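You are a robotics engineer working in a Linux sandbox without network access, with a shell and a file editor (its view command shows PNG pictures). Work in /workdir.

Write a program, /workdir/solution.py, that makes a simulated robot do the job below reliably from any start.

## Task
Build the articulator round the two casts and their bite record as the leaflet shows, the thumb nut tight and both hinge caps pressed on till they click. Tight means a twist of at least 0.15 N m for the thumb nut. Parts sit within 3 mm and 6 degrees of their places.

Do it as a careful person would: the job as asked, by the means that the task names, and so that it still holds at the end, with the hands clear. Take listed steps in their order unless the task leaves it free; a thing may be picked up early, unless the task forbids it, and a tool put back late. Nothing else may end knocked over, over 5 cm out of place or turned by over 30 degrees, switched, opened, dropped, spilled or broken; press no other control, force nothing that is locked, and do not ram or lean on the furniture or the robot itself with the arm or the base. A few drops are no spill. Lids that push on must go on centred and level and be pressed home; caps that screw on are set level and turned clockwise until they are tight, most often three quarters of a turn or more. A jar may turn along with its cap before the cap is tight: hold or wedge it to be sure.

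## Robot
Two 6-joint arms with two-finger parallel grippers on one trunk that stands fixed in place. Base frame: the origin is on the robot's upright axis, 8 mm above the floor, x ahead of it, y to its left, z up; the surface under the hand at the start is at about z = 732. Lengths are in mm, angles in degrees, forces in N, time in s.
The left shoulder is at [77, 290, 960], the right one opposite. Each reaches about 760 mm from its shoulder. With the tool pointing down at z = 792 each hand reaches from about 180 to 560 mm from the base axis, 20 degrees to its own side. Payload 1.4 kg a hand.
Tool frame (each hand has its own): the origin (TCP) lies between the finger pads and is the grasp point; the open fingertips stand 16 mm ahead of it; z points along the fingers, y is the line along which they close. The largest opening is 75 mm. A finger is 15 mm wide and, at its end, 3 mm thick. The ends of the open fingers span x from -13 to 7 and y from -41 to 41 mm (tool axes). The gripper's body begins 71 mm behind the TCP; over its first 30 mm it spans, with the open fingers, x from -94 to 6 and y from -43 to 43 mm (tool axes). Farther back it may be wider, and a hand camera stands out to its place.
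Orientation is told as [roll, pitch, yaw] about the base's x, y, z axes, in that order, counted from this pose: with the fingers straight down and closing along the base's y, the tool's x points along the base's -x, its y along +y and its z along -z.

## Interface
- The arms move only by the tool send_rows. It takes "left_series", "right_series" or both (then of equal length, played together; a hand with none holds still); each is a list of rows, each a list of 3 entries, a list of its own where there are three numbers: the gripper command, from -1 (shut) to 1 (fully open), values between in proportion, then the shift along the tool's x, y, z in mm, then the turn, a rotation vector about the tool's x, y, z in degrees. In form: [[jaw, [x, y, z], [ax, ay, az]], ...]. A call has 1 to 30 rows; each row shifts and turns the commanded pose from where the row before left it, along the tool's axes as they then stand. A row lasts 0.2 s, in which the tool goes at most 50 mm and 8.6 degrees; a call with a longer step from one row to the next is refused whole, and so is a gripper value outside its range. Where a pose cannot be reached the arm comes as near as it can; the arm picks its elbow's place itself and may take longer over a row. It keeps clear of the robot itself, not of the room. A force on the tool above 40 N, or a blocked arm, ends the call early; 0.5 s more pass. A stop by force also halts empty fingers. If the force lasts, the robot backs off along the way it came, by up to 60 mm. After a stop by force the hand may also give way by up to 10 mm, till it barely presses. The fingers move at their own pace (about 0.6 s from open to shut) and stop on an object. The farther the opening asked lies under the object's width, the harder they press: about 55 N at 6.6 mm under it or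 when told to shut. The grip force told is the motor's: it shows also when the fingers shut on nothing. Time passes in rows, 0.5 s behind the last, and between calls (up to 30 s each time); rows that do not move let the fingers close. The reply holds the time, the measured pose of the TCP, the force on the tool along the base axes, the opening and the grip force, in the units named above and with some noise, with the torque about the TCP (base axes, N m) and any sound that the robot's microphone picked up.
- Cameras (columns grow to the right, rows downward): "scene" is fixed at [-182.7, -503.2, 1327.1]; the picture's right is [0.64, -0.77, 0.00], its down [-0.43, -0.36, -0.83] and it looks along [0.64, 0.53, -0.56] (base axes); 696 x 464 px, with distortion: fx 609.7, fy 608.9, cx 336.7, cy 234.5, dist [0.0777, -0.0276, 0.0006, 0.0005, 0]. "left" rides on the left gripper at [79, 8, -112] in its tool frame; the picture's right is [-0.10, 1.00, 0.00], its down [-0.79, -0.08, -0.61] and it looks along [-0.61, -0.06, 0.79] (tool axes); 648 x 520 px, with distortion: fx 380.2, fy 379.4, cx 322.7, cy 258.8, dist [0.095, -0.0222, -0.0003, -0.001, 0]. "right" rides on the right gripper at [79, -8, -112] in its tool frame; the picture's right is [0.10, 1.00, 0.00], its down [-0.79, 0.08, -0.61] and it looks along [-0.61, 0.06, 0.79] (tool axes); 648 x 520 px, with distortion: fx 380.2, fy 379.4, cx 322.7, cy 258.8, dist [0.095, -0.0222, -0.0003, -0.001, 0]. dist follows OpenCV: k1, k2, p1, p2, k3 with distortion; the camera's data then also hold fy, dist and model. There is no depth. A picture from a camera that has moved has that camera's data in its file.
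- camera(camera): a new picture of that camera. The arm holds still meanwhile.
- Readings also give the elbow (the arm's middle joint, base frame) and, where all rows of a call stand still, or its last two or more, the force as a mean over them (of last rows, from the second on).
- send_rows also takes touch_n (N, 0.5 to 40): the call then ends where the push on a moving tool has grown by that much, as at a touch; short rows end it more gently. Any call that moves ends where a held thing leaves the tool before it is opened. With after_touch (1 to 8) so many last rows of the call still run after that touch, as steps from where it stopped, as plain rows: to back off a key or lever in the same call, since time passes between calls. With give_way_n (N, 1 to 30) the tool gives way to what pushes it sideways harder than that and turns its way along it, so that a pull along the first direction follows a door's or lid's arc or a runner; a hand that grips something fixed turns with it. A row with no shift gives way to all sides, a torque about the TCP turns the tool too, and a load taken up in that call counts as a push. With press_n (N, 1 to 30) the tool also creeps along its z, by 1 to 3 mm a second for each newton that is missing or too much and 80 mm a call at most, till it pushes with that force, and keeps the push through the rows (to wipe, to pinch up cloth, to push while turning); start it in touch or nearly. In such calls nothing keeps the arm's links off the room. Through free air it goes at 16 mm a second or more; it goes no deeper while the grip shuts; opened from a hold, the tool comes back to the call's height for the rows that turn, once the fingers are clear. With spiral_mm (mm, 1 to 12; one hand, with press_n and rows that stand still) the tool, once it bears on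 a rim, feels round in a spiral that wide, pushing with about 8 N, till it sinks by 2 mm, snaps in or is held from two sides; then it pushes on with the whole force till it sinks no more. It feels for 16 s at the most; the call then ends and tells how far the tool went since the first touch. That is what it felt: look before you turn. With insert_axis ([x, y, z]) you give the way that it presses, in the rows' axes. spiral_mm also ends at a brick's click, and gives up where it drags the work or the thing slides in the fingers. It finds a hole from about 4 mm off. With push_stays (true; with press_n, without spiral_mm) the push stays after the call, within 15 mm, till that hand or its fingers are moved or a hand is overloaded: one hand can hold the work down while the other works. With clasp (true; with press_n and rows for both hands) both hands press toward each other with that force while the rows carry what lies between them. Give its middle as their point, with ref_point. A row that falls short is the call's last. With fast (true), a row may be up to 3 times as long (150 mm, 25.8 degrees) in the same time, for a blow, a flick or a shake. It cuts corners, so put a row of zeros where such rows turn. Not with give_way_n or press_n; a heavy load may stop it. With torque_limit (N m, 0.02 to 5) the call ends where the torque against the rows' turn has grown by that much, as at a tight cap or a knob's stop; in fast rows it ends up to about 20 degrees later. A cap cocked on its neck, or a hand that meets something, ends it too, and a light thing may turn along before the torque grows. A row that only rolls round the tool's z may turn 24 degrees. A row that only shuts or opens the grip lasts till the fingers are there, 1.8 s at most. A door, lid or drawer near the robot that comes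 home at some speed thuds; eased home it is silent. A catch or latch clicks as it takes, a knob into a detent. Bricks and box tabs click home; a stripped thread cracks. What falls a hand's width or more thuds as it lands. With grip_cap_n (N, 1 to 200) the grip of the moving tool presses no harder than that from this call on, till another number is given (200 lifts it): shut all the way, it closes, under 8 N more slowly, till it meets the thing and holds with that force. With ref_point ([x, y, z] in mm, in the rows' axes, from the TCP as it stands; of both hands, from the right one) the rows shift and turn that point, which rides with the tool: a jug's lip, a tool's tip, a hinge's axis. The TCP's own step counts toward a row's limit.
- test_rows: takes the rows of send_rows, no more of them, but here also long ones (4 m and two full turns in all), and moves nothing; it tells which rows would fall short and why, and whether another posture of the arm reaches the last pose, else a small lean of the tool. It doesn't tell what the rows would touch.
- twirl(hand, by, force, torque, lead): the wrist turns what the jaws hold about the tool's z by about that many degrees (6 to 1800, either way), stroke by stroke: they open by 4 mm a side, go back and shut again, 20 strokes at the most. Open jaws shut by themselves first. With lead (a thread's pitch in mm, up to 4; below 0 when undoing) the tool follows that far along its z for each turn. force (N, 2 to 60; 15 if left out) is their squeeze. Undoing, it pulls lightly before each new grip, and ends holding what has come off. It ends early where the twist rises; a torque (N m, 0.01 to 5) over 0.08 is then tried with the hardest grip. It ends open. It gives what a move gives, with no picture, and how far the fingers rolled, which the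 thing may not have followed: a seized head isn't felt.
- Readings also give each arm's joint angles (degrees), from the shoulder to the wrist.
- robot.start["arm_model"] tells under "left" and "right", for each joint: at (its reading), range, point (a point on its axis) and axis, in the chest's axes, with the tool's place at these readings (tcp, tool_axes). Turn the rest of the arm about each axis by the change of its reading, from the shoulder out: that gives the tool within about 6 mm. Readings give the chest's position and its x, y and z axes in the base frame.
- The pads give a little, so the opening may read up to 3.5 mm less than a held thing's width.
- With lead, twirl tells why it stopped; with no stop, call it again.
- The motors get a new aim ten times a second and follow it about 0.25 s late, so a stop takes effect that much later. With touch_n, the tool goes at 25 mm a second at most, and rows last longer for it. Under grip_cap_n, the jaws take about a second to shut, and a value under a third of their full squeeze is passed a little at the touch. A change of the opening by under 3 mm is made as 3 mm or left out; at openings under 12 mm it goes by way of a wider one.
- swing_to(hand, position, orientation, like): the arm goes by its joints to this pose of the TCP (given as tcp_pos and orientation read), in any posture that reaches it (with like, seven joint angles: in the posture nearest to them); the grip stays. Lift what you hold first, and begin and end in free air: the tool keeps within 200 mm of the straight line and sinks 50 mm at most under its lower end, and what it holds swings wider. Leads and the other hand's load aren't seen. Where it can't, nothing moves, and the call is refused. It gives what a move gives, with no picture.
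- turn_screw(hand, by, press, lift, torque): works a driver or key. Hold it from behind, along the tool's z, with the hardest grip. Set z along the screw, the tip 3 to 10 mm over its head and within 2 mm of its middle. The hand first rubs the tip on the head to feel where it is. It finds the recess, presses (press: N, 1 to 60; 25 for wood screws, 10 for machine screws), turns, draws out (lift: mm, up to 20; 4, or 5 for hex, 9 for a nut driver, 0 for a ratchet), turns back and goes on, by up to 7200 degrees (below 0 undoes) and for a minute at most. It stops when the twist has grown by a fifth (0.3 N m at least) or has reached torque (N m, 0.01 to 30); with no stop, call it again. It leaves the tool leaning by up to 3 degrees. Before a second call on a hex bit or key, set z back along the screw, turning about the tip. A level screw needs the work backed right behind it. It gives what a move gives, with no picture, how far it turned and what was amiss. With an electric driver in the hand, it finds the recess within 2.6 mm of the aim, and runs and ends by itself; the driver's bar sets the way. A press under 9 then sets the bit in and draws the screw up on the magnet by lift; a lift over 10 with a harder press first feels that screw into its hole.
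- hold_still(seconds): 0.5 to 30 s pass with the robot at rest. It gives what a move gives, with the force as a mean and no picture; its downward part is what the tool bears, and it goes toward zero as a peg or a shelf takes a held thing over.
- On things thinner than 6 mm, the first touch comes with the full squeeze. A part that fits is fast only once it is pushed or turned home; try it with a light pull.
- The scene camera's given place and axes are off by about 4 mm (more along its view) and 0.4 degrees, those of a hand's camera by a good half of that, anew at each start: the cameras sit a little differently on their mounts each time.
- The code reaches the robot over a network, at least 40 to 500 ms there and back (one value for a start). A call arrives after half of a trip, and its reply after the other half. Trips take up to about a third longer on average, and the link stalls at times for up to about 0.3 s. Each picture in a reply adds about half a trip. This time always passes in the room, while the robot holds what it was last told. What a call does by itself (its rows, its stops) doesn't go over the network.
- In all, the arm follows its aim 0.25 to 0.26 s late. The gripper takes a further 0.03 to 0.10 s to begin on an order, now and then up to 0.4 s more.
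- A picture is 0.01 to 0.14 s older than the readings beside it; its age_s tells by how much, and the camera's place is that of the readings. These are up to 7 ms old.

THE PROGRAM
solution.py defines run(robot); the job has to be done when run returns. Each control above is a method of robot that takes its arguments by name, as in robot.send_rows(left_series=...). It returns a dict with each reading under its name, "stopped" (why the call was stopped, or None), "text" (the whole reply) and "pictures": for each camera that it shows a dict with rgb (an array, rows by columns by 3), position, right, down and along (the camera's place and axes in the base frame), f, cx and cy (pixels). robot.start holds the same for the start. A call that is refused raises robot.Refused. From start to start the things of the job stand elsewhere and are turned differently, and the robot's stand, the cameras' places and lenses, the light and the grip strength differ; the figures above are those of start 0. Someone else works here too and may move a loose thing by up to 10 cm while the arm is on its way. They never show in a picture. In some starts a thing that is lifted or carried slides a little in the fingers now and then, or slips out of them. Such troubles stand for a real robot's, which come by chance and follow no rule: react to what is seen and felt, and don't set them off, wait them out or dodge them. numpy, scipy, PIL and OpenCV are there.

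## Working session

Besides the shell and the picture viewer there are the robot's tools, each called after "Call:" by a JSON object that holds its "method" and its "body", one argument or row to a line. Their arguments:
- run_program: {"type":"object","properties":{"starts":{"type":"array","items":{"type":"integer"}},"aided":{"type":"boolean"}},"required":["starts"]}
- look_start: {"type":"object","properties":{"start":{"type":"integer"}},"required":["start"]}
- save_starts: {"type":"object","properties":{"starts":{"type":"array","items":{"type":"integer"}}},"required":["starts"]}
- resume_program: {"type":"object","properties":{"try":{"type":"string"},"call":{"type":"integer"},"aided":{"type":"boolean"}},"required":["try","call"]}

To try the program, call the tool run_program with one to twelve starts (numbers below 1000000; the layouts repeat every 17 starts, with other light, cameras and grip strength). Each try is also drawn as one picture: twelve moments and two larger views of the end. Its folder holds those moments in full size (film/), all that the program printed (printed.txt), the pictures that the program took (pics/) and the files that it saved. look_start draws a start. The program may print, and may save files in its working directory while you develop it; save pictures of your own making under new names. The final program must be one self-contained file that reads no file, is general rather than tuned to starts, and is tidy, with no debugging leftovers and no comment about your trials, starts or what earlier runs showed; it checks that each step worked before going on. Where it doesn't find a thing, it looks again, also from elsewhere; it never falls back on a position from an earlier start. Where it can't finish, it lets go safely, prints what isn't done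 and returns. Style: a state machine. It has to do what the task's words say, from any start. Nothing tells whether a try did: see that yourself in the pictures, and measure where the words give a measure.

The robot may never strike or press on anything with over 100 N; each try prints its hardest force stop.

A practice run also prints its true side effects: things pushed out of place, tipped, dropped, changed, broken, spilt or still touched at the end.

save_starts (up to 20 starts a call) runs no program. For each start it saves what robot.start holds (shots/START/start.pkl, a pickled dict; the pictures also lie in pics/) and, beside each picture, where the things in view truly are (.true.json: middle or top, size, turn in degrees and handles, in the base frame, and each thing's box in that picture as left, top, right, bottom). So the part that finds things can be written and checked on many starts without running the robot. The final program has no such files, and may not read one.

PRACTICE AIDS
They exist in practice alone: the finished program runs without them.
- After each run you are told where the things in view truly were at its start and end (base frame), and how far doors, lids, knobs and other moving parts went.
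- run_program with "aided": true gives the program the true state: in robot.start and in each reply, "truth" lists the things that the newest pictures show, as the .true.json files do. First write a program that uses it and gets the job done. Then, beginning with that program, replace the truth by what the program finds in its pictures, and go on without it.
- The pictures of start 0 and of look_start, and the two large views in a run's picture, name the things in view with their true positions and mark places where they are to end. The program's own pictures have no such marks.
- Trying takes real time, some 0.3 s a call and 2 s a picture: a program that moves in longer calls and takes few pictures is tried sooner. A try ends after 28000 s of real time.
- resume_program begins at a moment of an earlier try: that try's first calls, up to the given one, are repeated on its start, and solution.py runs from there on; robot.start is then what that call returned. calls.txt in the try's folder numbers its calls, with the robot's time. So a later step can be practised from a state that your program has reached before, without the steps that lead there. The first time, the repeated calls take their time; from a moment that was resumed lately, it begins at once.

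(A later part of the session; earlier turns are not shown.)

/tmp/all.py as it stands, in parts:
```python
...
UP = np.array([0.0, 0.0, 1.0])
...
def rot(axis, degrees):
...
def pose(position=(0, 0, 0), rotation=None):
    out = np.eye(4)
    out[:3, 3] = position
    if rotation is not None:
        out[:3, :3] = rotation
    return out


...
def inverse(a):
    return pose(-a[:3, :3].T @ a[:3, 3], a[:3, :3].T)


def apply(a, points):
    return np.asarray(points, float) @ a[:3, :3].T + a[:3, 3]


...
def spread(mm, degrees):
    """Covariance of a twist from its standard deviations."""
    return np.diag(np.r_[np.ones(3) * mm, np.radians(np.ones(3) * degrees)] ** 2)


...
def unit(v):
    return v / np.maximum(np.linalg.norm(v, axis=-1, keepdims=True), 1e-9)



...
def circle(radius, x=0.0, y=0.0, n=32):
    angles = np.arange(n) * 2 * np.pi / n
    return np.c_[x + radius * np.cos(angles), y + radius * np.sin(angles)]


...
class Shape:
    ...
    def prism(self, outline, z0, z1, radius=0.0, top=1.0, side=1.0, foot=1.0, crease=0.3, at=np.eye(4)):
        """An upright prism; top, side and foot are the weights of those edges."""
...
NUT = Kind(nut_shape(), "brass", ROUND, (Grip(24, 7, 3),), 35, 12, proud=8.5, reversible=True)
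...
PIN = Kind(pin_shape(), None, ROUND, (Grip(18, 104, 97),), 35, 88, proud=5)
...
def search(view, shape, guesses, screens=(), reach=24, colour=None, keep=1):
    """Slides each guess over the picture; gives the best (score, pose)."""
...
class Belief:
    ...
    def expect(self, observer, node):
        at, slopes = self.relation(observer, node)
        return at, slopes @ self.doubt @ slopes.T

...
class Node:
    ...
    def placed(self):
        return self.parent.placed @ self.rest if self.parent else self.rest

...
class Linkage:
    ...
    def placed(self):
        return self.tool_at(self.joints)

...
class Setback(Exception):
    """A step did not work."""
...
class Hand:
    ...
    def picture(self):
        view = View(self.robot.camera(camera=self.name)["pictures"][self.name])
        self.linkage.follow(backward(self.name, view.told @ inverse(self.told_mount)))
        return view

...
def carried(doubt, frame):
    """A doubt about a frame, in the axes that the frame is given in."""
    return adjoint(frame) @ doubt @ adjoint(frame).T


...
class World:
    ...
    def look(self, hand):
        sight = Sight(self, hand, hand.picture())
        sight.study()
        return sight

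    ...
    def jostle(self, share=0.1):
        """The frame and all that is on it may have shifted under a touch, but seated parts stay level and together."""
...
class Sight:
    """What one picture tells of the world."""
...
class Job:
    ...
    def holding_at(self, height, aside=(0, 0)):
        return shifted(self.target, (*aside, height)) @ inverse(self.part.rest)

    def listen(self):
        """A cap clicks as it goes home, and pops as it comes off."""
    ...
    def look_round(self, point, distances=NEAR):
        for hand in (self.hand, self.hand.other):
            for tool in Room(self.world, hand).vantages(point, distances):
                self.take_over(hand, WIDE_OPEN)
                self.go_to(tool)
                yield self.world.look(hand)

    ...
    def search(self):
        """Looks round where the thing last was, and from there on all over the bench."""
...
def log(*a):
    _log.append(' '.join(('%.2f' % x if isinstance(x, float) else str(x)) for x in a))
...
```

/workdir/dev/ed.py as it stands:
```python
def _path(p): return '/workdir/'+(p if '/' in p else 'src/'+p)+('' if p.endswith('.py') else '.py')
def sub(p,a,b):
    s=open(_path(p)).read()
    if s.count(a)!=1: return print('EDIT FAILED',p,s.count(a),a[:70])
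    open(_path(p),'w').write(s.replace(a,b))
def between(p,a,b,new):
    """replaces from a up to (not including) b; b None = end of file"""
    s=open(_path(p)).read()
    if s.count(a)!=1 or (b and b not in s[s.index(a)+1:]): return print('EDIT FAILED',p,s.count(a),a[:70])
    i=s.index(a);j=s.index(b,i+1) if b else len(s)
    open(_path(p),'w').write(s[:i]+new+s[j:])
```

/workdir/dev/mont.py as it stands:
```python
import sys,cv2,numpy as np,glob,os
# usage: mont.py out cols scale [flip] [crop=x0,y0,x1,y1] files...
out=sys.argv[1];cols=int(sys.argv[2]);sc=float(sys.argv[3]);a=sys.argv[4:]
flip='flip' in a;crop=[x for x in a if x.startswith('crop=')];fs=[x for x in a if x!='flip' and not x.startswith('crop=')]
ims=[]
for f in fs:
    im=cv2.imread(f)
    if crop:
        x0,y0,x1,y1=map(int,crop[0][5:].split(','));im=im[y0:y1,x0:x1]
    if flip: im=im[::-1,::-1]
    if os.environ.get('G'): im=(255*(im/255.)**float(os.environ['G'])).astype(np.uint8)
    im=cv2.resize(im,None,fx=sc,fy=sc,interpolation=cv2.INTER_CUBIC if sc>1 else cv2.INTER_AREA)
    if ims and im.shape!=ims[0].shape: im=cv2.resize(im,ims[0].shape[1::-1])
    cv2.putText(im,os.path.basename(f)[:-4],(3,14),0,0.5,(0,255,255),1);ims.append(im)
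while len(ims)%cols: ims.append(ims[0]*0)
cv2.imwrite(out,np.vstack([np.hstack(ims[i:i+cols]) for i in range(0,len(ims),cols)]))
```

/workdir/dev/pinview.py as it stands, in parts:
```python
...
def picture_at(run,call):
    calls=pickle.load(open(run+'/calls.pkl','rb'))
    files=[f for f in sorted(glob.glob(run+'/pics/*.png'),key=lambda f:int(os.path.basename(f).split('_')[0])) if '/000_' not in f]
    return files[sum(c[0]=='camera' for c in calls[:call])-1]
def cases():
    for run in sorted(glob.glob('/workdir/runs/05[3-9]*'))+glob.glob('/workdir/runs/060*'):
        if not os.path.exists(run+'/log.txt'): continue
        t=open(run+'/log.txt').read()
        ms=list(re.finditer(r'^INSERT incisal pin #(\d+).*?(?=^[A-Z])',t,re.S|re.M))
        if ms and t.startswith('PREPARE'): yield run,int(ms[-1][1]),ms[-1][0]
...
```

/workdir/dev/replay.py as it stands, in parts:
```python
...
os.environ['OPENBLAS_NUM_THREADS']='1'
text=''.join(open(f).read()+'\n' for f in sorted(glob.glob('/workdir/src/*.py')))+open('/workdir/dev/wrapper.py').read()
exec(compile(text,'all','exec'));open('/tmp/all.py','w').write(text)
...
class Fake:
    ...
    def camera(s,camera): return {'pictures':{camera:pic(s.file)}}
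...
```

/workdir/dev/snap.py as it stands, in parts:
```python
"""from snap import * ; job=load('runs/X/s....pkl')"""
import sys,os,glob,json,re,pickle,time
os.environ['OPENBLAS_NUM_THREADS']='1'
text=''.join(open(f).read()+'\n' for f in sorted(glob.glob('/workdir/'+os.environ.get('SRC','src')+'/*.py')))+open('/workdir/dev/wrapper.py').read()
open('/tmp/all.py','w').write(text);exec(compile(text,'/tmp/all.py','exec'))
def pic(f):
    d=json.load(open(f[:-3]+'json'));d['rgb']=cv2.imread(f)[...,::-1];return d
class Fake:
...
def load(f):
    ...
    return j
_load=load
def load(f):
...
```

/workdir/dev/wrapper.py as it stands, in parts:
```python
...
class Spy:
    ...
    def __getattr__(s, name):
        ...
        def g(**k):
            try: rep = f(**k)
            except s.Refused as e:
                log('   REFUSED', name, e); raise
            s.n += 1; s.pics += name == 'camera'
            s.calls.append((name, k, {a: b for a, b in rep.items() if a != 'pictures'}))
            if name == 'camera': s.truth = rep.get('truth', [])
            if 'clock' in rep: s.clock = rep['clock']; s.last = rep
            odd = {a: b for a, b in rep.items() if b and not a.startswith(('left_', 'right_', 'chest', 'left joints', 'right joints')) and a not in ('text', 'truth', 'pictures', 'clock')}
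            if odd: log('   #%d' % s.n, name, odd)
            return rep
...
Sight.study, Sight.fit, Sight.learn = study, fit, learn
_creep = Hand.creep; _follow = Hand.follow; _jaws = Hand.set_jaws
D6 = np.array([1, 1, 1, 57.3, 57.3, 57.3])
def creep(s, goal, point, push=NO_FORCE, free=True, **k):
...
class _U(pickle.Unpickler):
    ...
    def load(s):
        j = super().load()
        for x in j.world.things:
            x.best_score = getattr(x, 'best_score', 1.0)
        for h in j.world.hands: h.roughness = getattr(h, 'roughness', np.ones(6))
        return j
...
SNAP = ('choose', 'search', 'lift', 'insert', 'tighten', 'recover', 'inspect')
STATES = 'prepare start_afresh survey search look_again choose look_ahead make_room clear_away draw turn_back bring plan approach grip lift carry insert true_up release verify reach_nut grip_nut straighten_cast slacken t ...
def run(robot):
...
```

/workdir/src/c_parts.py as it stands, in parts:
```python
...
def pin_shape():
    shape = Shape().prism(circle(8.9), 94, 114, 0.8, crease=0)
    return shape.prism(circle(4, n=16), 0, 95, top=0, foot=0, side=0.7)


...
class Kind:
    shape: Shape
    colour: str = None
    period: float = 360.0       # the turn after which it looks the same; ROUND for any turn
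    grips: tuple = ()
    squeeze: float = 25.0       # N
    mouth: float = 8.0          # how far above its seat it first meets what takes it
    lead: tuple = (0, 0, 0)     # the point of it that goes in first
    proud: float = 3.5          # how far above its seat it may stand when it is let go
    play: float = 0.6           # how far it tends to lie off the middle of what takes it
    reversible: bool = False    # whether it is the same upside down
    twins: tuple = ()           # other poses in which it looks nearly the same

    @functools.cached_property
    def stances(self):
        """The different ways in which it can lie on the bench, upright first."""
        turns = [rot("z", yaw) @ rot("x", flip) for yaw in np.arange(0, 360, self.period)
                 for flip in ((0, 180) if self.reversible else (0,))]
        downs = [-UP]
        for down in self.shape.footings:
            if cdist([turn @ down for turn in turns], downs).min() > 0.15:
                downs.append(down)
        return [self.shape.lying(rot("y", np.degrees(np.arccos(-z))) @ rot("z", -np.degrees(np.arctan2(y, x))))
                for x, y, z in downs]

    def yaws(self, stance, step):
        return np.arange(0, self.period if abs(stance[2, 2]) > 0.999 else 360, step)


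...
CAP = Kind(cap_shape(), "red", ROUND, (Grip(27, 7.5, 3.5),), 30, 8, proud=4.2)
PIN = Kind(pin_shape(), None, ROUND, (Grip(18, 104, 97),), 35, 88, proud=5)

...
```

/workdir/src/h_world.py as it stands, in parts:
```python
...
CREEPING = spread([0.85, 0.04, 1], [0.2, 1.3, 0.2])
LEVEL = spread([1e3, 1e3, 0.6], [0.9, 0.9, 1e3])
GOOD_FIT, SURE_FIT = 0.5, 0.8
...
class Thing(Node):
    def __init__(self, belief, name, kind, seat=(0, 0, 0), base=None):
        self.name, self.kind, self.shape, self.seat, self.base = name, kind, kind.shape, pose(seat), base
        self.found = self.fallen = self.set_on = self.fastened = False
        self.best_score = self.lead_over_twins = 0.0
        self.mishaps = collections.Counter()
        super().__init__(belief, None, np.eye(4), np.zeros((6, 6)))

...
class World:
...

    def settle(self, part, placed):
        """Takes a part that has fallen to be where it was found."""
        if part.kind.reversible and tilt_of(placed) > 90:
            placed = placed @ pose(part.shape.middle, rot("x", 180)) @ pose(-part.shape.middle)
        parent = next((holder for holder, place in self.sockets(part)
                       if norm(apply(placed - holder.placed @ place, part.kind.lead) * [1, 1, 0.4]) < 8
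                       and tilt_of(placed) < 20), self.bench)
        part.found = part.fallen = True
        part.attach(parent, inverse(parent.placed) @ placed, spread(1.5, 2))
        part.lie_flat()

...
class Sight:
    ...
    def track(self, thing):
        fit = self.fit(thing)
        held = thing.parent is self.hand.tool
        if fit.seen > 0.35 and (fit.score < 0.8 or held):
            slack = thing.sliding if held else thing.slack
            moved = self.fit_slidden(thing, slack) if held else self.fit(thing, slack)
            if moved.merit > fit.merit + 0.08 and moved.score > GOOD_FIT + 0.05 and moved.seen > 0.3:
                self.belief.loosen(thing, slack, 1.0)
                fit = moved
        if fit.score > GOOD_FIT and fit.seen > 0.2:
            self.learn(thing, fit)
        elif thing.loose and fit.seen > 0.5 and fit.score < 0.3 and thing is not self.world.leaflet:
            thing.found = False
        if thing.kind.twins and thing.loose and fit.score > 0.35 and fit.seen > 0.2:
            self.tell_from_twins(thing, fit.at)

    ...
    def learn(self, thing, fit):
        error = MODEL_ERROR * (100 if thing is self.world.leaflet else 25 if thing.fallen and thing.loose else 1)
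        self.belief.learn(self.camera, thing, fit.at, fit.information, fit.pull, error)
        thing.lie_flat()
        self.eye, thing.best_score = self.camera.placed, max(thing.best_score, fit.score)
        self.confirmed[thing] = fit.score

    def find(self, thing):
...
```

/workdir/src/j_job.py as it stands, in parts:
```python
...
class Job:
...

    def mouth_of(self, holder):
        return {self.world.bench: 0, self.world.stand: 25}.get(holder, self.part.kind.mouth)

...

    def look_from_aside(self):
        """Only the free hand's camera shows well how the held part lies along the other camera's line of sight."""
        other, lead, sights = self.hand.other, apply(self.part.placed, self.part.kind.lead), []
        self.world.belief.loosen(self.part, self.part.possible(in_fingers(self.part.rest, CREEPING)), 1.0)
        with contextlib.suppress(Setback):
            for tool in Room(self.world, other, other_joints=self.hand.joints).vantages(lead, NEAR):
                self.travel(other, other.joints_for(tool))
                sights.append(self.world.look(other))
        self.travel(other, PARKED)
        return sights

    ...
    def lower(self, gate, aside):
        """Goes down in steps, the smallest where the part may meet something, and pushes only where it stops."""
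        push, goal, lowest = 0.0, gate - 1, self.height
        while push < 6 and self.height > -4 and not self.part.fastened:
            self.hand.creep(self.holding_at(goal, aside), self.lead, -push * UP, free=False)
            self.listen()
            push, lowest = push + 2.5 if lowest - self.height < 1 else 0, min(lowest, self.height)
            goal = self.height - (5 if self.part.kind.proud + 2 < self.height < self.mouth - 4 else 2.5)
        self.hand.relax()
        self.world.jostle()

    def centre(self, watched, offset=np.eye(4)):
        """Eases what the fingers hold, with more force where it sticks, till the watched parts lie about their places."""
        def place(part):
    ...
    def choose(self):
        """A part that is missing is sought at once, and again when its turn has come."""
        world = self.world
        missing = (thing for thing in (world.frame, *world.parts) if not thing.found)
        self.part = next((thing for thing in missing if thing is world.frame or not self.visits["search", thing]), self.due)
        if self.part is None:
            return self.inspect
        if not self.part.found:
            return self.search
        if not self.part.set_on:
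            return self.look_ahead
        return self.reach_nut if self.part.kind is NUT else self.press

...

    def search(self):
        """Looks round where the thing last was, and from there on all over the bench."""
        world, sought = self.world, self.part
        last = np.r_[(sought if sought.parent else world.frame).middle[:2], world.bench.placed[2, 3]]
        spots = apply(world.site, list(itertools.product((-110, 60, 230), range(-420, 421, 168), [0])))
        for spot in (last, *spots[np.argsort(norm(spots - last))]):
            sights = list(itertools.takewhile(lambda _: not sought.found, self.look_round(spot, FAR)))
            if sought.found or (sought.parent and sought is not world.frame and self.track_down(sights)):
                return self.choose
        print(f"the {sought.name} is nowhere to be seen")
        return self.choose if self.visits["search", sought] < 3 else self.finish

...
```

```bash
cd /workdir && cat > dev/absent.py <<'EOF'
import glob,re,collections,sys
SEEN,SCORE=map(int,sys.argv[1:3])
names=["incisal table","mounting plate","lower cast","bite record","upper cast","left post","right post","arm","thumb nut","left cap","right cap","incisal pin"]
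short={n[0]+n.split()[-1][:3]:n for n in names}
H=collections.Counter();N=0
for f in sorted(glob.glob('/workdir/runs/0[3456]*/log.txt')):
    seated=set();streak=collections.Counter();worst=collections.Counter();last=None;N+=1
    for l in open(f):
        m=re.match(r'([A-Z_]+) ([a-z ]*) #',l)
        if m:
            if m[1]=='GRIP': seated.discard(m[2])
            if m[1]=='VERIFY': last=m[2]
        if 'seat error' in l:
            e=list(map(float,re.search(r'\[(.*)\]',l)[1].split()))
            if max(map(abs,e[:3]))<10: seated.add(last)
        if l.startswith('  look #'):
            for bad,s,sc,se in re.findall(r'(!?)\+?([a-z]{4}) (\d+)/(\d+)',l):
                n=short.get(s)
                if n in seated:
                    if not bad: streak[n]=0
                    elif int(se)>SEEN and int(sc)<SCORE: streak[n]+=1; worst[n]=max(worst[n],streak[n])
    for n,k in worst.items():
        H[k]+=1
        if k>1: print(f.split('/')[3],n,k)
print(N,'runs',sorted(H.items()))
EOF
python3 dev/absent.py 50 30; echo; python3 dev/absent.py 40 35; cat src/hh_hunt.py | sed -n 1,116p
```

```text
044_start31 incisal table 3
044_start31 lower cast 3
044_start49 incisal table 8
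044_start49 mounting plate 3
044_start49 lower cast 5
044_start53 incisal table 2
046_start62 upper cast 10
94 runs [(1, 10), (2, 1), (3, 3), (5, 1), (8, 1), (10, 1)]

031_start34 right post 4
042_start1015 upper cast 2
042_start1070 upper cast 2
043_start60 upper cast 2
044_start31 incisal table 3
044_start31 lower cast 6
044_start49 mounting plate 5
044_start49 incisal table 8
044_start49 lower cast 5
044_start53 incisal table 2
046_start62 upper cast 10
057_start5002 upper cast 3
058_start5019 upper cast 3
94 runs [(1, 33), (2, 4), (3, 3), (4, 1), (5, 2), (6, 1), (8, 1), (10, 1)]
# ---------------------------------------------------------------------------
# Finding a part that has fallen, and may lie or lean in any way
# ---------------------------------------------------------------------------

QUARTER_TURNS = Rotation.create_group("O").as_matrix()


def along(direction):
    """A rotation that takes z into the direction."""
    x, y, z = direction
    return rot("z", np.degrees(np.arctan2(y, x))) @ rot("y", np.degrees(np.arctan2(np.hypot(x, y), z)))


class Hunt:
    """Patches of colour or straight edges propose poses of the part, and all the sights together judge them."""

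    def __init__(self, world, part, sights):
        self.world, self.part, self.shape, self.sights = world, part, part.shape, sights
        self.solids, self.floor = world.solids(part), world.bench.placed[2, 3]
        for sight in sights:
            sight.explain(part)

    def find(self):
        guesses = self.by_colour() if self.part.kind.colour else self.by_edges()
        return self.best(self.part.placed, guesses, 24 if self.part.kind.colour else 10)

    def confirm(self, placed):
        """The best of the pose and all those that differ from it by quarter turns."""
        middle = pose(self.shape.middle)
        return self.best(placed, [placed @ middle @ pose(rotation=turn) @ inverse(middle) for turn in QUARTER_TURNS], 16)

    def best(self, hunch, guesses, most):
        """Judges a hunch and the likeliest guesses, of which no more than most may lie in one place."""
        chosen = []
        for _, placed in sorted(map(self.slide, guesses), key=lambda slid: -slid[0]):
            if len(chosen) < 44 and sum(norm(apply(placed - other, self.shape.middle)) < 45 for other, _ in chosen) < most:
                chosen += self.at_rest(placed)
        verdicts = itertools.starmap(self.judge, [*self.at_rest(hunch), *chosen])
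        evidence, placed = max(verdicts, key=lambda verdict: verdict[0], default=(0, None))
        return placed if evidence > 1.5 * self.shape.radius else None

    def at_rest(self, placed):
        """Near the pose the part may lie flat on the bench, or lean in any way; each has its own doubt."""
        for near, doubt in ((self.world.laid_down(self.shape, placed), LYING), (placed, TUMBLED)):
            if norm(apply(near - placed, self.shape.skin)).max() < 9 and self.borne(near, 9):
                yield near, doubt

    def borne(self, placed, margin):
        """Whether the part would neither float nor be sunk into the bench or other things."""
        skin = apply(placed, self.shape.skin)
        clear, height = outside(self.solids, skin), skin[:, 2].min() - self.floor
        return min(height, np.quantile(clear, 0.25)) > -margin and min(height, clear.min() / 2.5) < margin

    def in_the_open(self, positions):
        """Over the bench, but not at the leaflet, which is full of straight lines."""
        leaflet = self.world.leaflet
        at_leaflet = (np.abs(apply(inverse(leaflet.placed), positions)[..., :2]) < [104, 222]).all(-1)
        return self.world.on_bench(positions) & ~(leaflet.found & at_leaflet)

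    def by_colour(self):
        return [self.world.bench.placed @ rest for sight in self.sights
                for rest in sight.proposals(self.part, self.part.kind.stances, range(0, 121, 15))[:20]]

    def by_edges(self):
        lengthwise = along(np.eye(3)[np.argmax(self.shape.box[1] - self.shape.box[0])]).T
        rolls = np.arange(0, min(self.part.kind.period, 180), 22.5)
        return [pose((a + b) / 2, along(way) @ rot("z", roll) @ lengthwise) @ pose(-self.shape.middle)
                for a, b in self.lines() for way in (a - b, b - a) for roll in rolls]

    def lines(self):
        """The ends of the straight edges in space that the sights agree on best."""
        strokes, lines = {sight: sight.strokes() for sight in self.sights}, np.zeros((0, 2, 3))
        for one, other in itertools.permutations(self.sights, 2):
            normals = np.cross(strokes[other][:, 0], strokes[other][:, 1])
            depths = normals @ (other.eye - one.eye)[:3, 3] / (strokes[one] @ normals.T + 1e-12)
            ends = one.eye[:3, 3] + depths.transpose(2, 0, 1)[..., None] * strokes[one]
            lines = np.vstack([lines, ends.reshape(-1, 2, 3)])
        lengths = norm(lines[:, 0] - lines[:, 1])
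        lines = lines[(lengths > 30) & (lengths < 2 * self.shape.radius) & self.in_the_open(lines.mean(1))]
        clear = outside([*self.solids, np.array([[*UP, -self.floor]])], np.linspace(lines[:, 0], lines[:, 1], 6)).min(0)
        lines = lines[(clear > -4) & (clear < 45)]
        points = np.linspace(lines[:, 0], lines[:, 1], 14)[1:-1]
        scores = sum(sight.support(points) for sight in self.sights) * norm(lines[:, 0] - lines[:, 1]) ** 0.3
        for _ in range(min(30, len(lines))):
            a, b = line = lines[np.argmax(scores)]
            yield line
            alike = np.abs(unit(lines[:, 0] - lines[:, 1]) @ unit(a - b)) > 0.998
            scores[alike & (norm(lines.mean(1) - line.mean(0)) < 14)] = -np.inf

    def slide(self, placed):
        """The shift of a pose that suits all the sights best: its score, and the pose."""
        shifts = np.mgrid[-20:21:2, -20:21:2, -20:21:2].reshape(3, -1).T
        middle, total = apply(placed, self.shape.middle), np.zeros(len(shifts))
        for sight in self.sights:
            view, back = sight.view, inverse(sight.eye)
            outline = Outline(view, self.shape, back @ placed, sight.screens(self.part, back @ placed), None)
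            if outline.contour.sum() >= 10:
                pixels = view.project(apply(back, middle + np.eye(4, 3)))
                scores = slide_scores(view, outline, 60, self.part.kind.colour).astype(np.float32)
                total += outline.seen * (view.sample(30 + shifts[None] @ (pixels[:3] - pixels[3]) / 2, scores)[0] - 0.3)
        return total.max(), shifted(placed, shifts[np.argmax(total)])

    def judge(self, placed, doubt):
        """Fits a pose to all the sights; gives how strongly they speak for it, and the pose."""
        part, belief = self.part, Belief()
        node = Node(belief, None, placed, part.possible(about_middle(self.shape, placed, doubt)))
        eyes = {sight: Node(belief, None, sight.eye, CAMERA_ERROR) for sight in self.sights}
        merits = {sight: sight.fit_near(part, inverse(sight.eye) @ placed, 4 * MODEL_ERROR).evidence for sight in eyes}
        for sight in sorted(eyes, key=merits.get, reverse=True):
            fit = sight.fit_near(part, *belief.expect(eyes[sight], node))
            if fit.seen > 0.25 and fit.score > 0.4:
                belief.learn(eyes[sight], node, fit.at, fit.information, fit.pull, 25 * MODEL_ERROR)
        fits = [sight.fit_near(part, inverse(sight.eye) @ node.placed, 9 * MODEL_ERROR) for sight in eyes]
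        witnesses = sum(fit.seen for sight, fit in zip(eyes, fits) if fit.score > 0.55 and sight.coloured(part, fit))
        possible = self.borne(node.placed, 5.5) and self.in_the_open(apply(node.placed, self.shape.middle))
        return (witnesses > 1.1 and possible) * sum(fit.evidence for fit in fits), node.placed
```

```bash
cd /workdir; cat dev/x_move.py; grep -n "def vantages" -A28 src/i_planner.py; grep -n "def resting_place" -A22 src/i_planner.py; grep -n "def next_move" -A28 src/i_planner.py; sed -n 314,331p src/j_job.py
```

```text
# test harness: the believed frame / stand is shifted, as if the real one had been moved
import random
def _shove(job, thing, rng):
    w = job.world
    for _ in range(200):
        a = rng.uniform(0, 6.3); d = rng.uniform(30, 100); by = np.array([np.cos(a) * d, np.sin(a) * d, 0]); yaw = rng.uniform(-15, 15)
        new = shifted(thing.rest, by) @ upright(0, 0, 0, yaw); sk = apply(w.bench.placed @ new, thing.shape.skin)
        if outside(w.solids(thing), sk).min() > 10 and w.on_bench(sk).all() and by[0] < 20: break
    thing.rest = new; print('SHOVE', thing.name, by.round(), round(yaw)); log('  SETBACK (none) SHOVE', thing.name, by.round(), round(yaw))
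_bring, _plan = Job.bring, Job.plan
def bring(self):
    rng = random.Random(int(self.robot.start['left_tcp_pos'][0] * 10))
    if self.part.name in rng.sample(['incisal table', 'mounting plate', 'lower cast', 'bite record', 'left post', 'arm'], 2) and not hasattr(self.part, 'shoved') and not self.move.stopover:
        self.part.shoved = True; _shove(self, self.world.frame, random.Random(rng.random() + len(self.part.name)))
    return _bring(self)
def plan(self):
    rng = random.Random(int(self.robot.start['left_tcp_pos'][1] * 10))
    if self.part.name == rng.choice(['left post', 'right post']) and not hasattr(self.world, 'shoved'):
        self.world.shoved = True; _shove(self, self.world.stand, rng)
    if self.part.kind is NUT: return self.finish
    return _plan(self)
Job.bring, Job.plan = bring, plan
131:    def vantages(self, point, distances):
132-        """Poses of the tool from which its camera has a good view of the point."""
133-        for side in (-1, 1):
134-            for swing, tilt, away in itertools.product((25, 55, 70), (32, 20, 5, -10, 42), distances):
135-                attitude = rot("z", self.bearing(point) + side * swing) @ rot("y", -tilt) @ DOWNWARD
136-                tool = pose(point, attitude) @ pose((0.35 * away - 36, 0, -away))
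137-                if self.strain(tool, 0) < 3 and self.clearance(self.hand.joints_for(tool), gripper_balls(WIDE_OPEN)) > 20:
138-                    yield tool
139-                    break
140-
141-    def strain(self, tool, rise):
142-        """How awkward it is for the arm to go straight up and down between the tool's pose and the rise above it."""
143-        cost = 0.0
144-        for lift in (0, rise):
145-            joints = self.hand.joints_for(shifted(tool, lift * UP))
146-            if leeway(joints) < 2:
147-                return np.inf
148-            cost += (max(0, 10 - leeway(joints)) / 8) ** 2 + stretch(joints)
149-            cost += (joints[5] / 130) ** 2 + ((joints[4] - 90) / 50) ** 2
150-        return cost
151-
152-    def crowding(self, tool, rise, opening, watched):
153-        """How near the arm comes to other things there, and whether they hide the watched point."""
154-        balls = gripper_balls(opening).copy()
155-        balls[:, 3] += np.clip(0.12 * (9 - balls[:, 2]), 0, 5)
156-        clear = min(self.clearance(self.hand.joints_for(shifted(tool, lift * UP)), balls) for lift in (4, rise / 2, rise))
157-        eye = apply(tool, self.hand.camera.rest[:3, 3]) + rise / 2 * UP
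158-        if clear < 0.5:
159-            return np.inf
326:    def resting_place(self, move):
327-        """Where the held part can be put down as it now lies in the fingers: best in the hole that it came from."""
328-        part, room = self.part, self.rooms[self.world.hands.index(move.hand)]
329-        hole = [move.origin] if move.origin[0] is not self.world.bench else []
330-        as_held = [part.shape.lying(part.placed[:3, :3])]
331-        for parent, rest in itertools.chain(hole, *self.stopovers(self.stances), *self.stopovers(as_held)):
332-            known = parent is self.world.bench or parent.found
333-            if known and room.cost(parent.placed @ rest @ inverse(part.rest), 20, move.grip.opening) < 12:
334-                return parent, rest
335-        return move.origin
336-
337-    @property
338-    def stances(self):
339-        """A part is put down no farther from upright than it lies; only the pin, which would not stand, is laid down."""
340-        low, high = (45, 135) if self.part.kind is PIN else (0, tilt_of(self.part.placed) + 45)
341-        return [stance for stance in self.part.kind.stances if low <= tilt_of(stance) < high]
342-
343-    def stopovers(self, stances):
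344-        """For one free spot after the other, the ways in which the part can be put down there."""
345-        world, part = self.world, self.part
346-        for other in world.parts:
347-            if other.kind is part.kind is POST and other is not part and other.parent is not world.frame:
348-                yield [(world.frame, other.seat)]
299:    def next_move(self, picks=None):
300-        """The first move of the cheapest way to the seat. Given picks of its own, the part only goes aside."""
301-        def best_move(holds, onward):
302-            moves = [Move(cost + onward[key][0], *key, grasp, *onward[key][1:])
303-                     for key, (cost, grasp) in holds.items() if key in onward]
304-            return min(moves, key=lambda move: move.cost, default=None)
305-
306-        def cheaper(*moves):
307-            return min(filter(None, moves), key=lambda move: move.cost, default=None)
308-
309-        to_seat, to_stopover, stops = self.holds(self.world.seat_of(self.part), self.part.kind.mouth), {}, []
310-        move = None if picks else best_move(self.picks, to_seat)
311-        picks = picks or self.picks
312-        for tried, stopovers in enumerate(self.stopovers(self.stances) if picks else ()):
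313-            if move and move.cost < STOPOVER_COST + 2 + 5 * tried:
314-                break
315-            stops += [(stop, self.holds(stop[0].placed @ stop[1], 20)) for stop in stopovers]
316-            for stop, holds in stops * 4:
317-                wobble = (apply(stop[1], self.part.shape.middle)[2] / 25) ** 2 * (stop[0] is self.world.bench)
318-                then = cheaper(best_move(holds, to_seat), best_move(holds, to_stopover))
319-                for key, (cost, grasp) in holds.items() if then else ():
320-                    cost += STOPOVER_COST + wobble + then.cost
321-                    if cost < to_stopover.get(key, [np.inf])[0]:
322-                        to_stopover[key] = cost, grasp, stop
323-            move = cheaper(move, best_move(picks, to_stopover))
324-        return move
325-
326-    def resting_place(self, move):
327-        """Where the held part can be put down as it now lies in the fingers: best in the hole that it came from."""
            return self.search
        if not self.part.set_on:
            return self.look_ahead
        return self.reach_nut if self.part.kind is NUT else self.press

    def look_ahead(self):
        """A loose part that the growing articulator would wall in is put aside beforehand."""
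        world = self.world
        for i, part in enumerate(world.parts):
            if part.found and part.parent is world.bench and part is not self.part:
                later = Planner(world, part, to_come=world.parts[:i])
                if cheapest(later.picks) > 12:
                    picks = Planner(world, part).picks
                    self.move = cheapest(picks) < cheapest(later.picks) - 6 and later.next_move(picks)
                    if self.move:
                        self.part = part
                        return self.approach
        return self.plan
```

```bash
cd /workdir && grep -nE "^(VERIFY|RECOVER|SEARCH|GRIP|LOOK_AGAIN|FINISH)|SETBACK|!ucas [12]?[0-9]/[5-9]" runs/046_start62/log.txt | cut -c1-150 | awk '/VERIFY upper cast/{p=1} p' | head -50
```

```text
433:VERIFY upper cast #242 t=468 cpu=59
449:GRIP left post #248 t=483 cpu=61
468:  SETBACK Setback('slip')
469:RECOVER left post #261 t=511 cpu=63
472:LOOK_AGAIN left post #263 t=515 cpu=63
474:SEARCH left post #263 t=515 cpu=63
480:  look #268 p68 l 1.2s ffra 67/67, llea 74/66, ssta 97/88, itab 99/54, mpla 84/59, lcas 95/72, brec 65/47, !ucas 6/96, rpos 84/82, tnut 78/100, lc
484:  look #271 p69 r 0.6s ffra 80/64, llea 85/52, ssta 97/59, itab 99/100, mpla 96/58, lcas 97/75, brec 84/54, !ucas 9/86, tnut 81/100, lcap 99/100, 
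487:  look #273 p70 r 0.5s ffra 82/76, llea 82/66, itab 98/81, mpla 94/39, lcas 98/74, brec 82/41, !ucas 26/78, tnut 88/100
490:  look #275 p71 r 0.6s ffra 81/53, llea 85/38, ssta 93/40, itab 94/52, mpla 96/57, lcas 97/77, brec 91/51, !ucas 9/88, tnut 85/100, lcap 99/100
512:GRIP left post #286 t=609 cpu=105
516:  SETBACK Setback('left hand out of reach, approached as far as the arm can: row 3 (row 3: joint 4 at its end (1 is at the shoulder); short by 6.0
517:RECOVER left post #289 t=616 cpu=105
519:LOOK_AGAIN left post #291 t=619 cpu=105
529:  look #301 p78 r 0.8s ffra 85/45, llea 88/36, ssta 95/45, itab 98/60, mpla 96/57, lcas 99/78, brec 92/52, !ucas 6/82, lpos 87/100, tnut 81/53, lc
551:GRIP left post #308 t=668 cpu=114
613:VERIFY left post #351 t=750 cpu=119
628:GRIP right post #357 t=766 cpu=121
681:VERIFY right post #389 t=827 cpu=129
696:GRIP arm #395 t=841 cpu=131
710:  SETBACK Setback('slip')
711:RECOVER arm #403 t=855 cpu=132
714:LOOK_AGAIN arm #405 t=859 cpu=132
716:SEARCH arm #405 t=859 cpu=132
749:GRIP arm #431 t=943 cpu=162
788:VERIFY arm #456 t=984 cpu=164
804:GRIP arm #464 t=1004 cpu=166
961:VERIFY arm #569 t=1197 cpu=192
976:GRIP thumb nut #576 t=1214 cpu=196
998:  SETBACK Setback('slip')
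999:RECOVER thumb nut #591 t=1242 cpu=197
1002:LOOK_AGAIN thumb nut #593 t=1246 cpu=197
1004:SEARCH thumb nut #593 t=1246 cpu=197
1028:  look #612 p145 l 0.8s llea 73/24, ssta 97/83, brec 86/27, !ucas 27/63, lpos 77/53, rpos 82/29, aarm 80/92, rcap 99/100, ipin 88/85
1046:GRIP thumb nut #621 t=1337 cpu=222
1092:VERIFY thumb nut #651 t=1387 cpu=225
1110:GRIP thumb nut #659 t=1409 cpu=226
1306:  SETBACK Setback('it does not go in')
1307:RECOVER thumb nut #828 t=1691 cpu=241
1358:VERIFY thumb nut #860 t=1748 cpu=245
1374:GRIP thumb nut #865 t=1757 cpu=247
1476:VERIFY thumb nut #922 t=1864 cpu=262
1492:GRIP_NUT thumb nut #928 t=1876 cpu=264
1524:GRIP_NUT thumb nut #948 t=1906 cpu=268
1557:GRIP_NUT thumb nut #969 t=1940 cpu=271
1588:GRIP_NUT thumb nut #988 t=1970 cpu=275
1614:GRIP_NUT thumb nut #1005 t=1997 cpu=278
1651:GRIP_NUT thumb nut #1027 t=2034 cpu=283
1681:GRIP_NUT thumb nut #1045 t=2062 cpu=288
1718:GRIP_NUT thumb nut #1067 t=2099 cpu=294
```

```bash
cd /workdir && python3 dev/mont.py /tmp/m.png 2 0.8 runs/046_start62/v0268.jpg runs/046_start62/v0301.jpg
```

```text
(no output)
```

View /tmp/m.png

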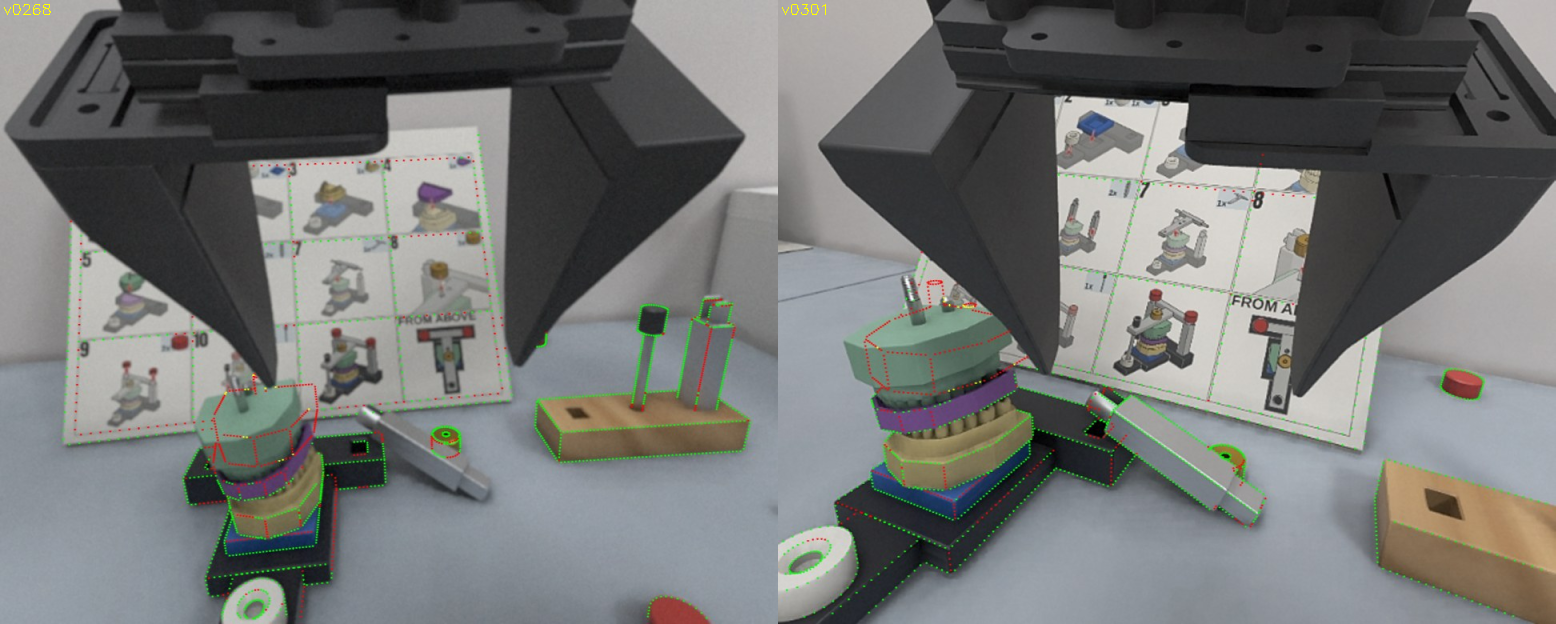

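```bash
cd /workdir && cat > /tmp/e.py <<'EOF'
from ed import *
# the pin: tip edge, gentle push, watched entry
sub('c_parts','return shape.prism(circle(4, n=16), 0, 95, top=0, foot=0, side=0.7)','return shape.prism(circle(4, n=16), 0, 95, top=0, foot=2, side=0.7)')
sub('c_parts','''    squeeze: float = 25.0       # N
''','''    squeeze: float = 25.0       # N
''')
sub('c_parts','''    play: float = 0.6 ''','''    push: float = 5.0           # N with which it may be pushed where it stops
    play: float = 0.6 ''')
sub('c_parts','35, 88, proud=5)','35, 88, proud=5, push=2.5)')
sub('h_world','''    def settle(self, part, placed):
''','''    def dip_of_arm(self, hand):
        """How far the arm's free end is seen to be pressed down; it rocks on the upper cast's front teeth."""
        arm, sight = self.named["arm"], Sight(self, hand, hand.picture())
        fit = sight.fit(arm, carried(ROCKING, pose((-13, 0, -36))))
        return apply(arm.placed - sight.eye @ fit.at, (-61, 0, 12))[2]

    def settle(self, part, placed):
''')
sub('h_world','LEVEL = spread(','ROCKING = spread(0.5, [2, 5, 1])\nLEVEL = spread(')
sub('j_job','''        while push < 6 and self.height > -4 and not self.part.fastened:
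            self.hand.creep(self.holding_at(goal, aside), self.lead, -push * UP, free=False)
            self.listen()
''','''        while push <= self.part.kind.push and self.height > -4 and not self.part.fastened:
            self.hand.creep(self.holding_at(goal, aside), self.lead, -push * UP, free=False)
            self.listen()
            if self.entering_arm and self.world.dip_of_arm(self.hand) > 2.5:
                raise Setback("it presses the arm down")
''')
sub('j_job','''    @property
    def skew(self):
''','''    @property
    def entering_arm(self):
        """A pin that misses its hole may not be felt to stop, as the arm gives way under it."""
        return self.part.kind is PIN and not self.move.stopover and 3 < self.mouth - self.height < 24

    @property
    def skew(self):
''')
# parts that are knocked off
sub('h_world','''        self.best_score = self.lead_over_twins = 0.0
        self.mishaps = collections.Counter()
''','''        self.best_score = self.lead_over_twins = 0.0
        self.absences, self.mishaps = 0, collections.Counter()
''')
sub('h_world','''        elif thing.loose and fit.seen > 0.5 and fit.score < 0.3 and thing is not self.world.leaflet:
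            thing.found = False
''','''        elif fit.seen > 0.5 and fit.score < 0.3 and thing is not self.world.leaflet:
            thing.found = not thing.loose
            thing.absences += thing.set_on and self.shows_articulator
''')
sub('h_world','''        self.confirmed[thing] = fit.score
''','''        self.confirmed[thing], thing.absences = fit.score, 0
''')
sub('j_job','''    def mouth_of(self, holder):
''','''    @property
    def disturbed(self):
        return any(part.set_on and part.absences > 1 for part in self.world.parts)

    def mouth_of(self, holder):
''')
sub('j_job','''        if self.part is None:
            return self.inspect
''','''        if self.disturbed:
            return self.take_stock
        if self.part is None:
            return self.inspect
''')
sub('j_job','''    def look_from_aside(self):
''','''    def look_over_work(self):
        self.world.jostle()
        for _ in self.look_round(apply(self.world.frame.placed, (9, 0, 70))):
            pass

    def look_from_aside(self):
''')
sub('j_job','''        world.jostle()
        for _ in self.look_round(apply(world.frame.placed, (9, 0, 70))):
            pass
        movable''','''        self.look_over_work()
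        if self.disturbed:
            return self.take_stock
        movable''')
sub('j_job','''    def search(self):
''','''    def take_stock(self):
        """Parts that have been knocked off their seats are fitted anew, unless the nut holds them together."""
        self.look_over_work()
        gone = [part for part in self.world.parts if part.set_on and part.absences > 3]
        screwed = any(part.kind is NUT and part.fastened for part in gone)
        for part in self.world.parts:
            part.absences = 0
        for part in gone:
            print(f"the {part.name} has been knocked off its seat")
            part.found = part.set_on = part.fastened = False
            part.fallen = True
        return self.finish if screwed else self.choose

    def search(self):
''')
# dev
sub('dev/wrapper.py',"x.best_score = getattr(x, 'best_score', 1.0)","x.best_score = getattr(x, 'best_score', 1.0); x.absences = getattr(x, 'absences', 0)")
sub('dev/wrapper.py',"STATES = 'prepare ","STATES = 'take_stock prepare ")
sub('dev/wrapper.py',"_creep = Hand.creep;","""_dip = World.dip_of_arm
def dip(s, hand):
    d = _dip(s, hand); log('    dip #%d %.2f' % (s.robot.n, d)); return d
World.dip_of_arm = dip
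_creep = Hand.creep;""")
sub('dev/wrapper.py',"'text', 'truth', 'pictures', 'clock')","'text', 'truth', 'pictures', 'clock', 'stops so far')")
EOF
dev/py /tmp/e.py
cat > dev/pindip.py <<'EOF'
from pinview import *
os.chdir('/tmp')
for run,n,text in cases():
    j=load('%s/s%04d_insert.pkl'%(run,n));w=j.world;h=j.hand;arm=w.named['arm'];pin=j.part;r=w.robot
    r.file=picture_at(run,n);out=['%.1f'%w.dip_of_arm(h)]
    s=Sight(w,h,h.picture());f=s.fit(arm,ROCKING);before=apply(pin.placed,(0,0,0))
    los=unit((before-h.camera.placed[:3,3])*[1,1,0])
    # as if the arm were believed to stand higher by a rocking of 4, 8, 14 degrees
    rest=arm.rest;P=pose((-13,0,-36))
    for a in (3,5,9,15):
        arm.rest=rest@P@pose(rotation=rot('y',a)@rot('x',a/4))@inverse(P);true=apply(arm.rest-rest,(-61,0,12))[2]
        out.append('%.1f/%.1f'%(w.dip_of_arm(h),true))
    arm.rest=rest
    sight=w.look(h);at,d=w.belief.expect(arm,pin);D=pin.placed[:3,:3]@d[:3,:3]@pin.placed[:3,:3].T
    print(run[-13:],'tilt %d'%j.move.tilt,'arm %.2f/%.2f'%(f.score,f.seen),*out,'| pin %.2f sig %.2f moved %.1f'%(sight.confirmed.get(pin,0),np.sqrt(los@D@los),(apply(pin.placed,(0,0,0))-before)@los))
EOF
dev/py pindip.py
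```

```text
053_start4002 tilt 24 arm 0.84/0.75 -1.1 1.2/2.4 2.7/3.9 5.3/6.8 7.3/10.6 | pin 0.98 sig 0.42 moved 0.7
053_start4006 tilt 36 arm 0.86/0.55 1.5 0.2/2.5 1.6/4.1 4.4/7.1 7.9/11.0 | pin 0.98 sig 0.49 moved -0.1
054_start1002 tilt 24 arm 0.79/0.67 -1.6 0.8/2.4 2.2/4.0 4.9/6.9 8.0/10.7 | pin 0.97 sig 0.43 moved -0.7
054_start1015 tilt 36 arm 0.85/0.62 -0.6 1.6/2.4 2.6/4.0 5.3/6.9 3.2/10.7 | pin 0.92 sig 0.65 moved 0.5
054_start1045 tilt 24 arm 0.79/0.74 -0.9 1.4/2.4 2.9/4.0 5.5/6.8 6.7/10.6 | pin 0.95 sig 0.41 moved -1.3
054_start4000 tilt 36 arm 0.80/0.65 -0.9 1.4/2.4 3.2/4.0 5.3/6.8 5.1/10.6 | pin 0.95 sig 0.46 moved -1.6
054_start4002 tilt 24 arm 0.84/0.77 -1.2 1.1/2.4 2.5/4.0 5.2/6.8 7.2/10.6 | pin 0.97 sig 0.42 moved -0.0
054_start4005 tilt 44 arm 0.85/0.43 1.6 4.0/2.5 5.4/4.1 8.0/7.0 1.1/11.0 | pin 0.94 sig 1.21 moved 0.3
s/054_start50 tilt 54 arm 0.88/0.27 -1.4 0.6/2.4 2.0/4.0 4.6/6.8 -1.3/10.6 | pin 0.98 sig 1.24 moved -0.1
057_start5000 tilt 24 arm 0.89/0.71 -1.0 1.2/2.4 2.7/4.0 5.3/6.8 2.6/10.6 | pin 0.99 sig 0.40 moved -0.2
057_start5001 tilt 36 arm 0.84/0.59 2.5 0.7/2.4 6.4/4.0 4.7/6.9 5.0/10.7 | pin 0.98 sig 0.75 moved -0.6
057_start5002 tilt 36 arm 0.79/0.62 -0.6 1.7/2.4 3.7/4.0 5.8/6.8 4.6/10.6 | pin 0.97 sig 0.48 moved -0.4
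057_start5003 tilt 24 arm 0.84/0.75 -0.5 1.7/2.4 3.2/3.9 5.8/6.8 3.5/10.6 | pin 0.97 sig 0.39 moved -1.2
057_start5004 tilt 24 arm 0.91/0.74 -0.6 1.8/2.4 3.2/4.0 5.9/6.8 7.4/10.6 | pin 0.97 sig 0.43 moved 1.2
057_start5005 tilt 36 arm 0.84/0.59 1.9 4.3/2.5 5.7/4.0 4.9/7.0 7.4/10.8 | pin 0.98 sig 0.75 moved -1.0
057_start5006 tilt 24 arm 0.84/0.74 -0.9 1.3/2.4 2.8/4.0 5.4/6.8 7.6/10.6 | pin 0.93 sig 0.43 moved -0.6
057_start5007 tilt 24 arm 0.84/0.54 -1.5 0.9/2.5 2.4/4.1 5.1/7.0 4.9/10.9 | pin 0.97 sig 0.44 moved -0.4
057_start5008 tilt 36 arm 0.87/0.52 1.4 3.7/2.5 5.1/4.1 7.7/7.0 5.1/11.0 | pin 0.98 sig 1.20 moved 0.1
057_start5009 tilt 36 arm 0.86/0.56 -0.5 5.5/2.4 6.9/4.0 5.8/6.8 3.4/10.6 | pin 0.97 sig 1.29 moved 0.0
058_start5010 tilt 36 arm 0.77/0.54 -1.1 1.2/2.4 2.5/3.9 5.0/6.8 2.9/10.5 | pin 0.94 sig 1.35 moved 0.2
058_start5011 tilt 36 arm 0.78/0.61 -0.8 1.6/2.4 2.8/3.9 5.5/6.8 3.9/10.6 | pin 0.97 sig 0.79 moved 0.1
058_start5012 tilt 24 arm 0.82/0.73 -0.2 2.1/2.4 3.5/4.0 6.2/6.8 -0.4/10.6 | pin 0.97 sig 0.43 moved -0.2
058_start5013 tilt 36 arm 0.84/0.62 -0.3 2.0/2.4 3.4/3.9 6.0/6.8 3.3/10.5 | pin 0.97 sig 0.51 moved -1.0
058_start5014 tilt 12 arm 0.87/0.75 -0.5 1.9/2.5 3.5/4.0 6.0/7.0 5.4/10.8 | pin 0.96 sig 0.40 moved -0.4
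058_start5015 tilt 24 arm 0.89/0.70 -1.3 1.0/2.4 2.4/4.0 5.1/6.9 3.5/10.7 | pin 0.99 sig 0.43 moved 0.1
058_start5016 tilt 24 arm 0.87/0.72 -0.6 1.7/2.4 3.1/4.0 5.8/6.8 2.0/10.6 | pin 0.98 sig 0.40 moved 1.1
058_start5019 tilt 36 arm 0.80/0.62 -0.4 1.9/2.4 3.3/3.9 6.0/6.8 1.9/10.5 | pin 0.98 sig 0.53 moved -0.1
059_start5014 tilt 12 arm 0.85/0.75 -1.3 1.2/2.5 2.2/4.1 5.4/7.1 7.1/11.0 | pin 0.97 sig 0.38 moved -1.7
059_start5031 tilt 24 arm 0.72/0.76 -1.1 1.0/2.5 2.5/4.0 5.1/6.9 4.9/10.8 | pin 0.88 sig 0.44 moved -1.9
```

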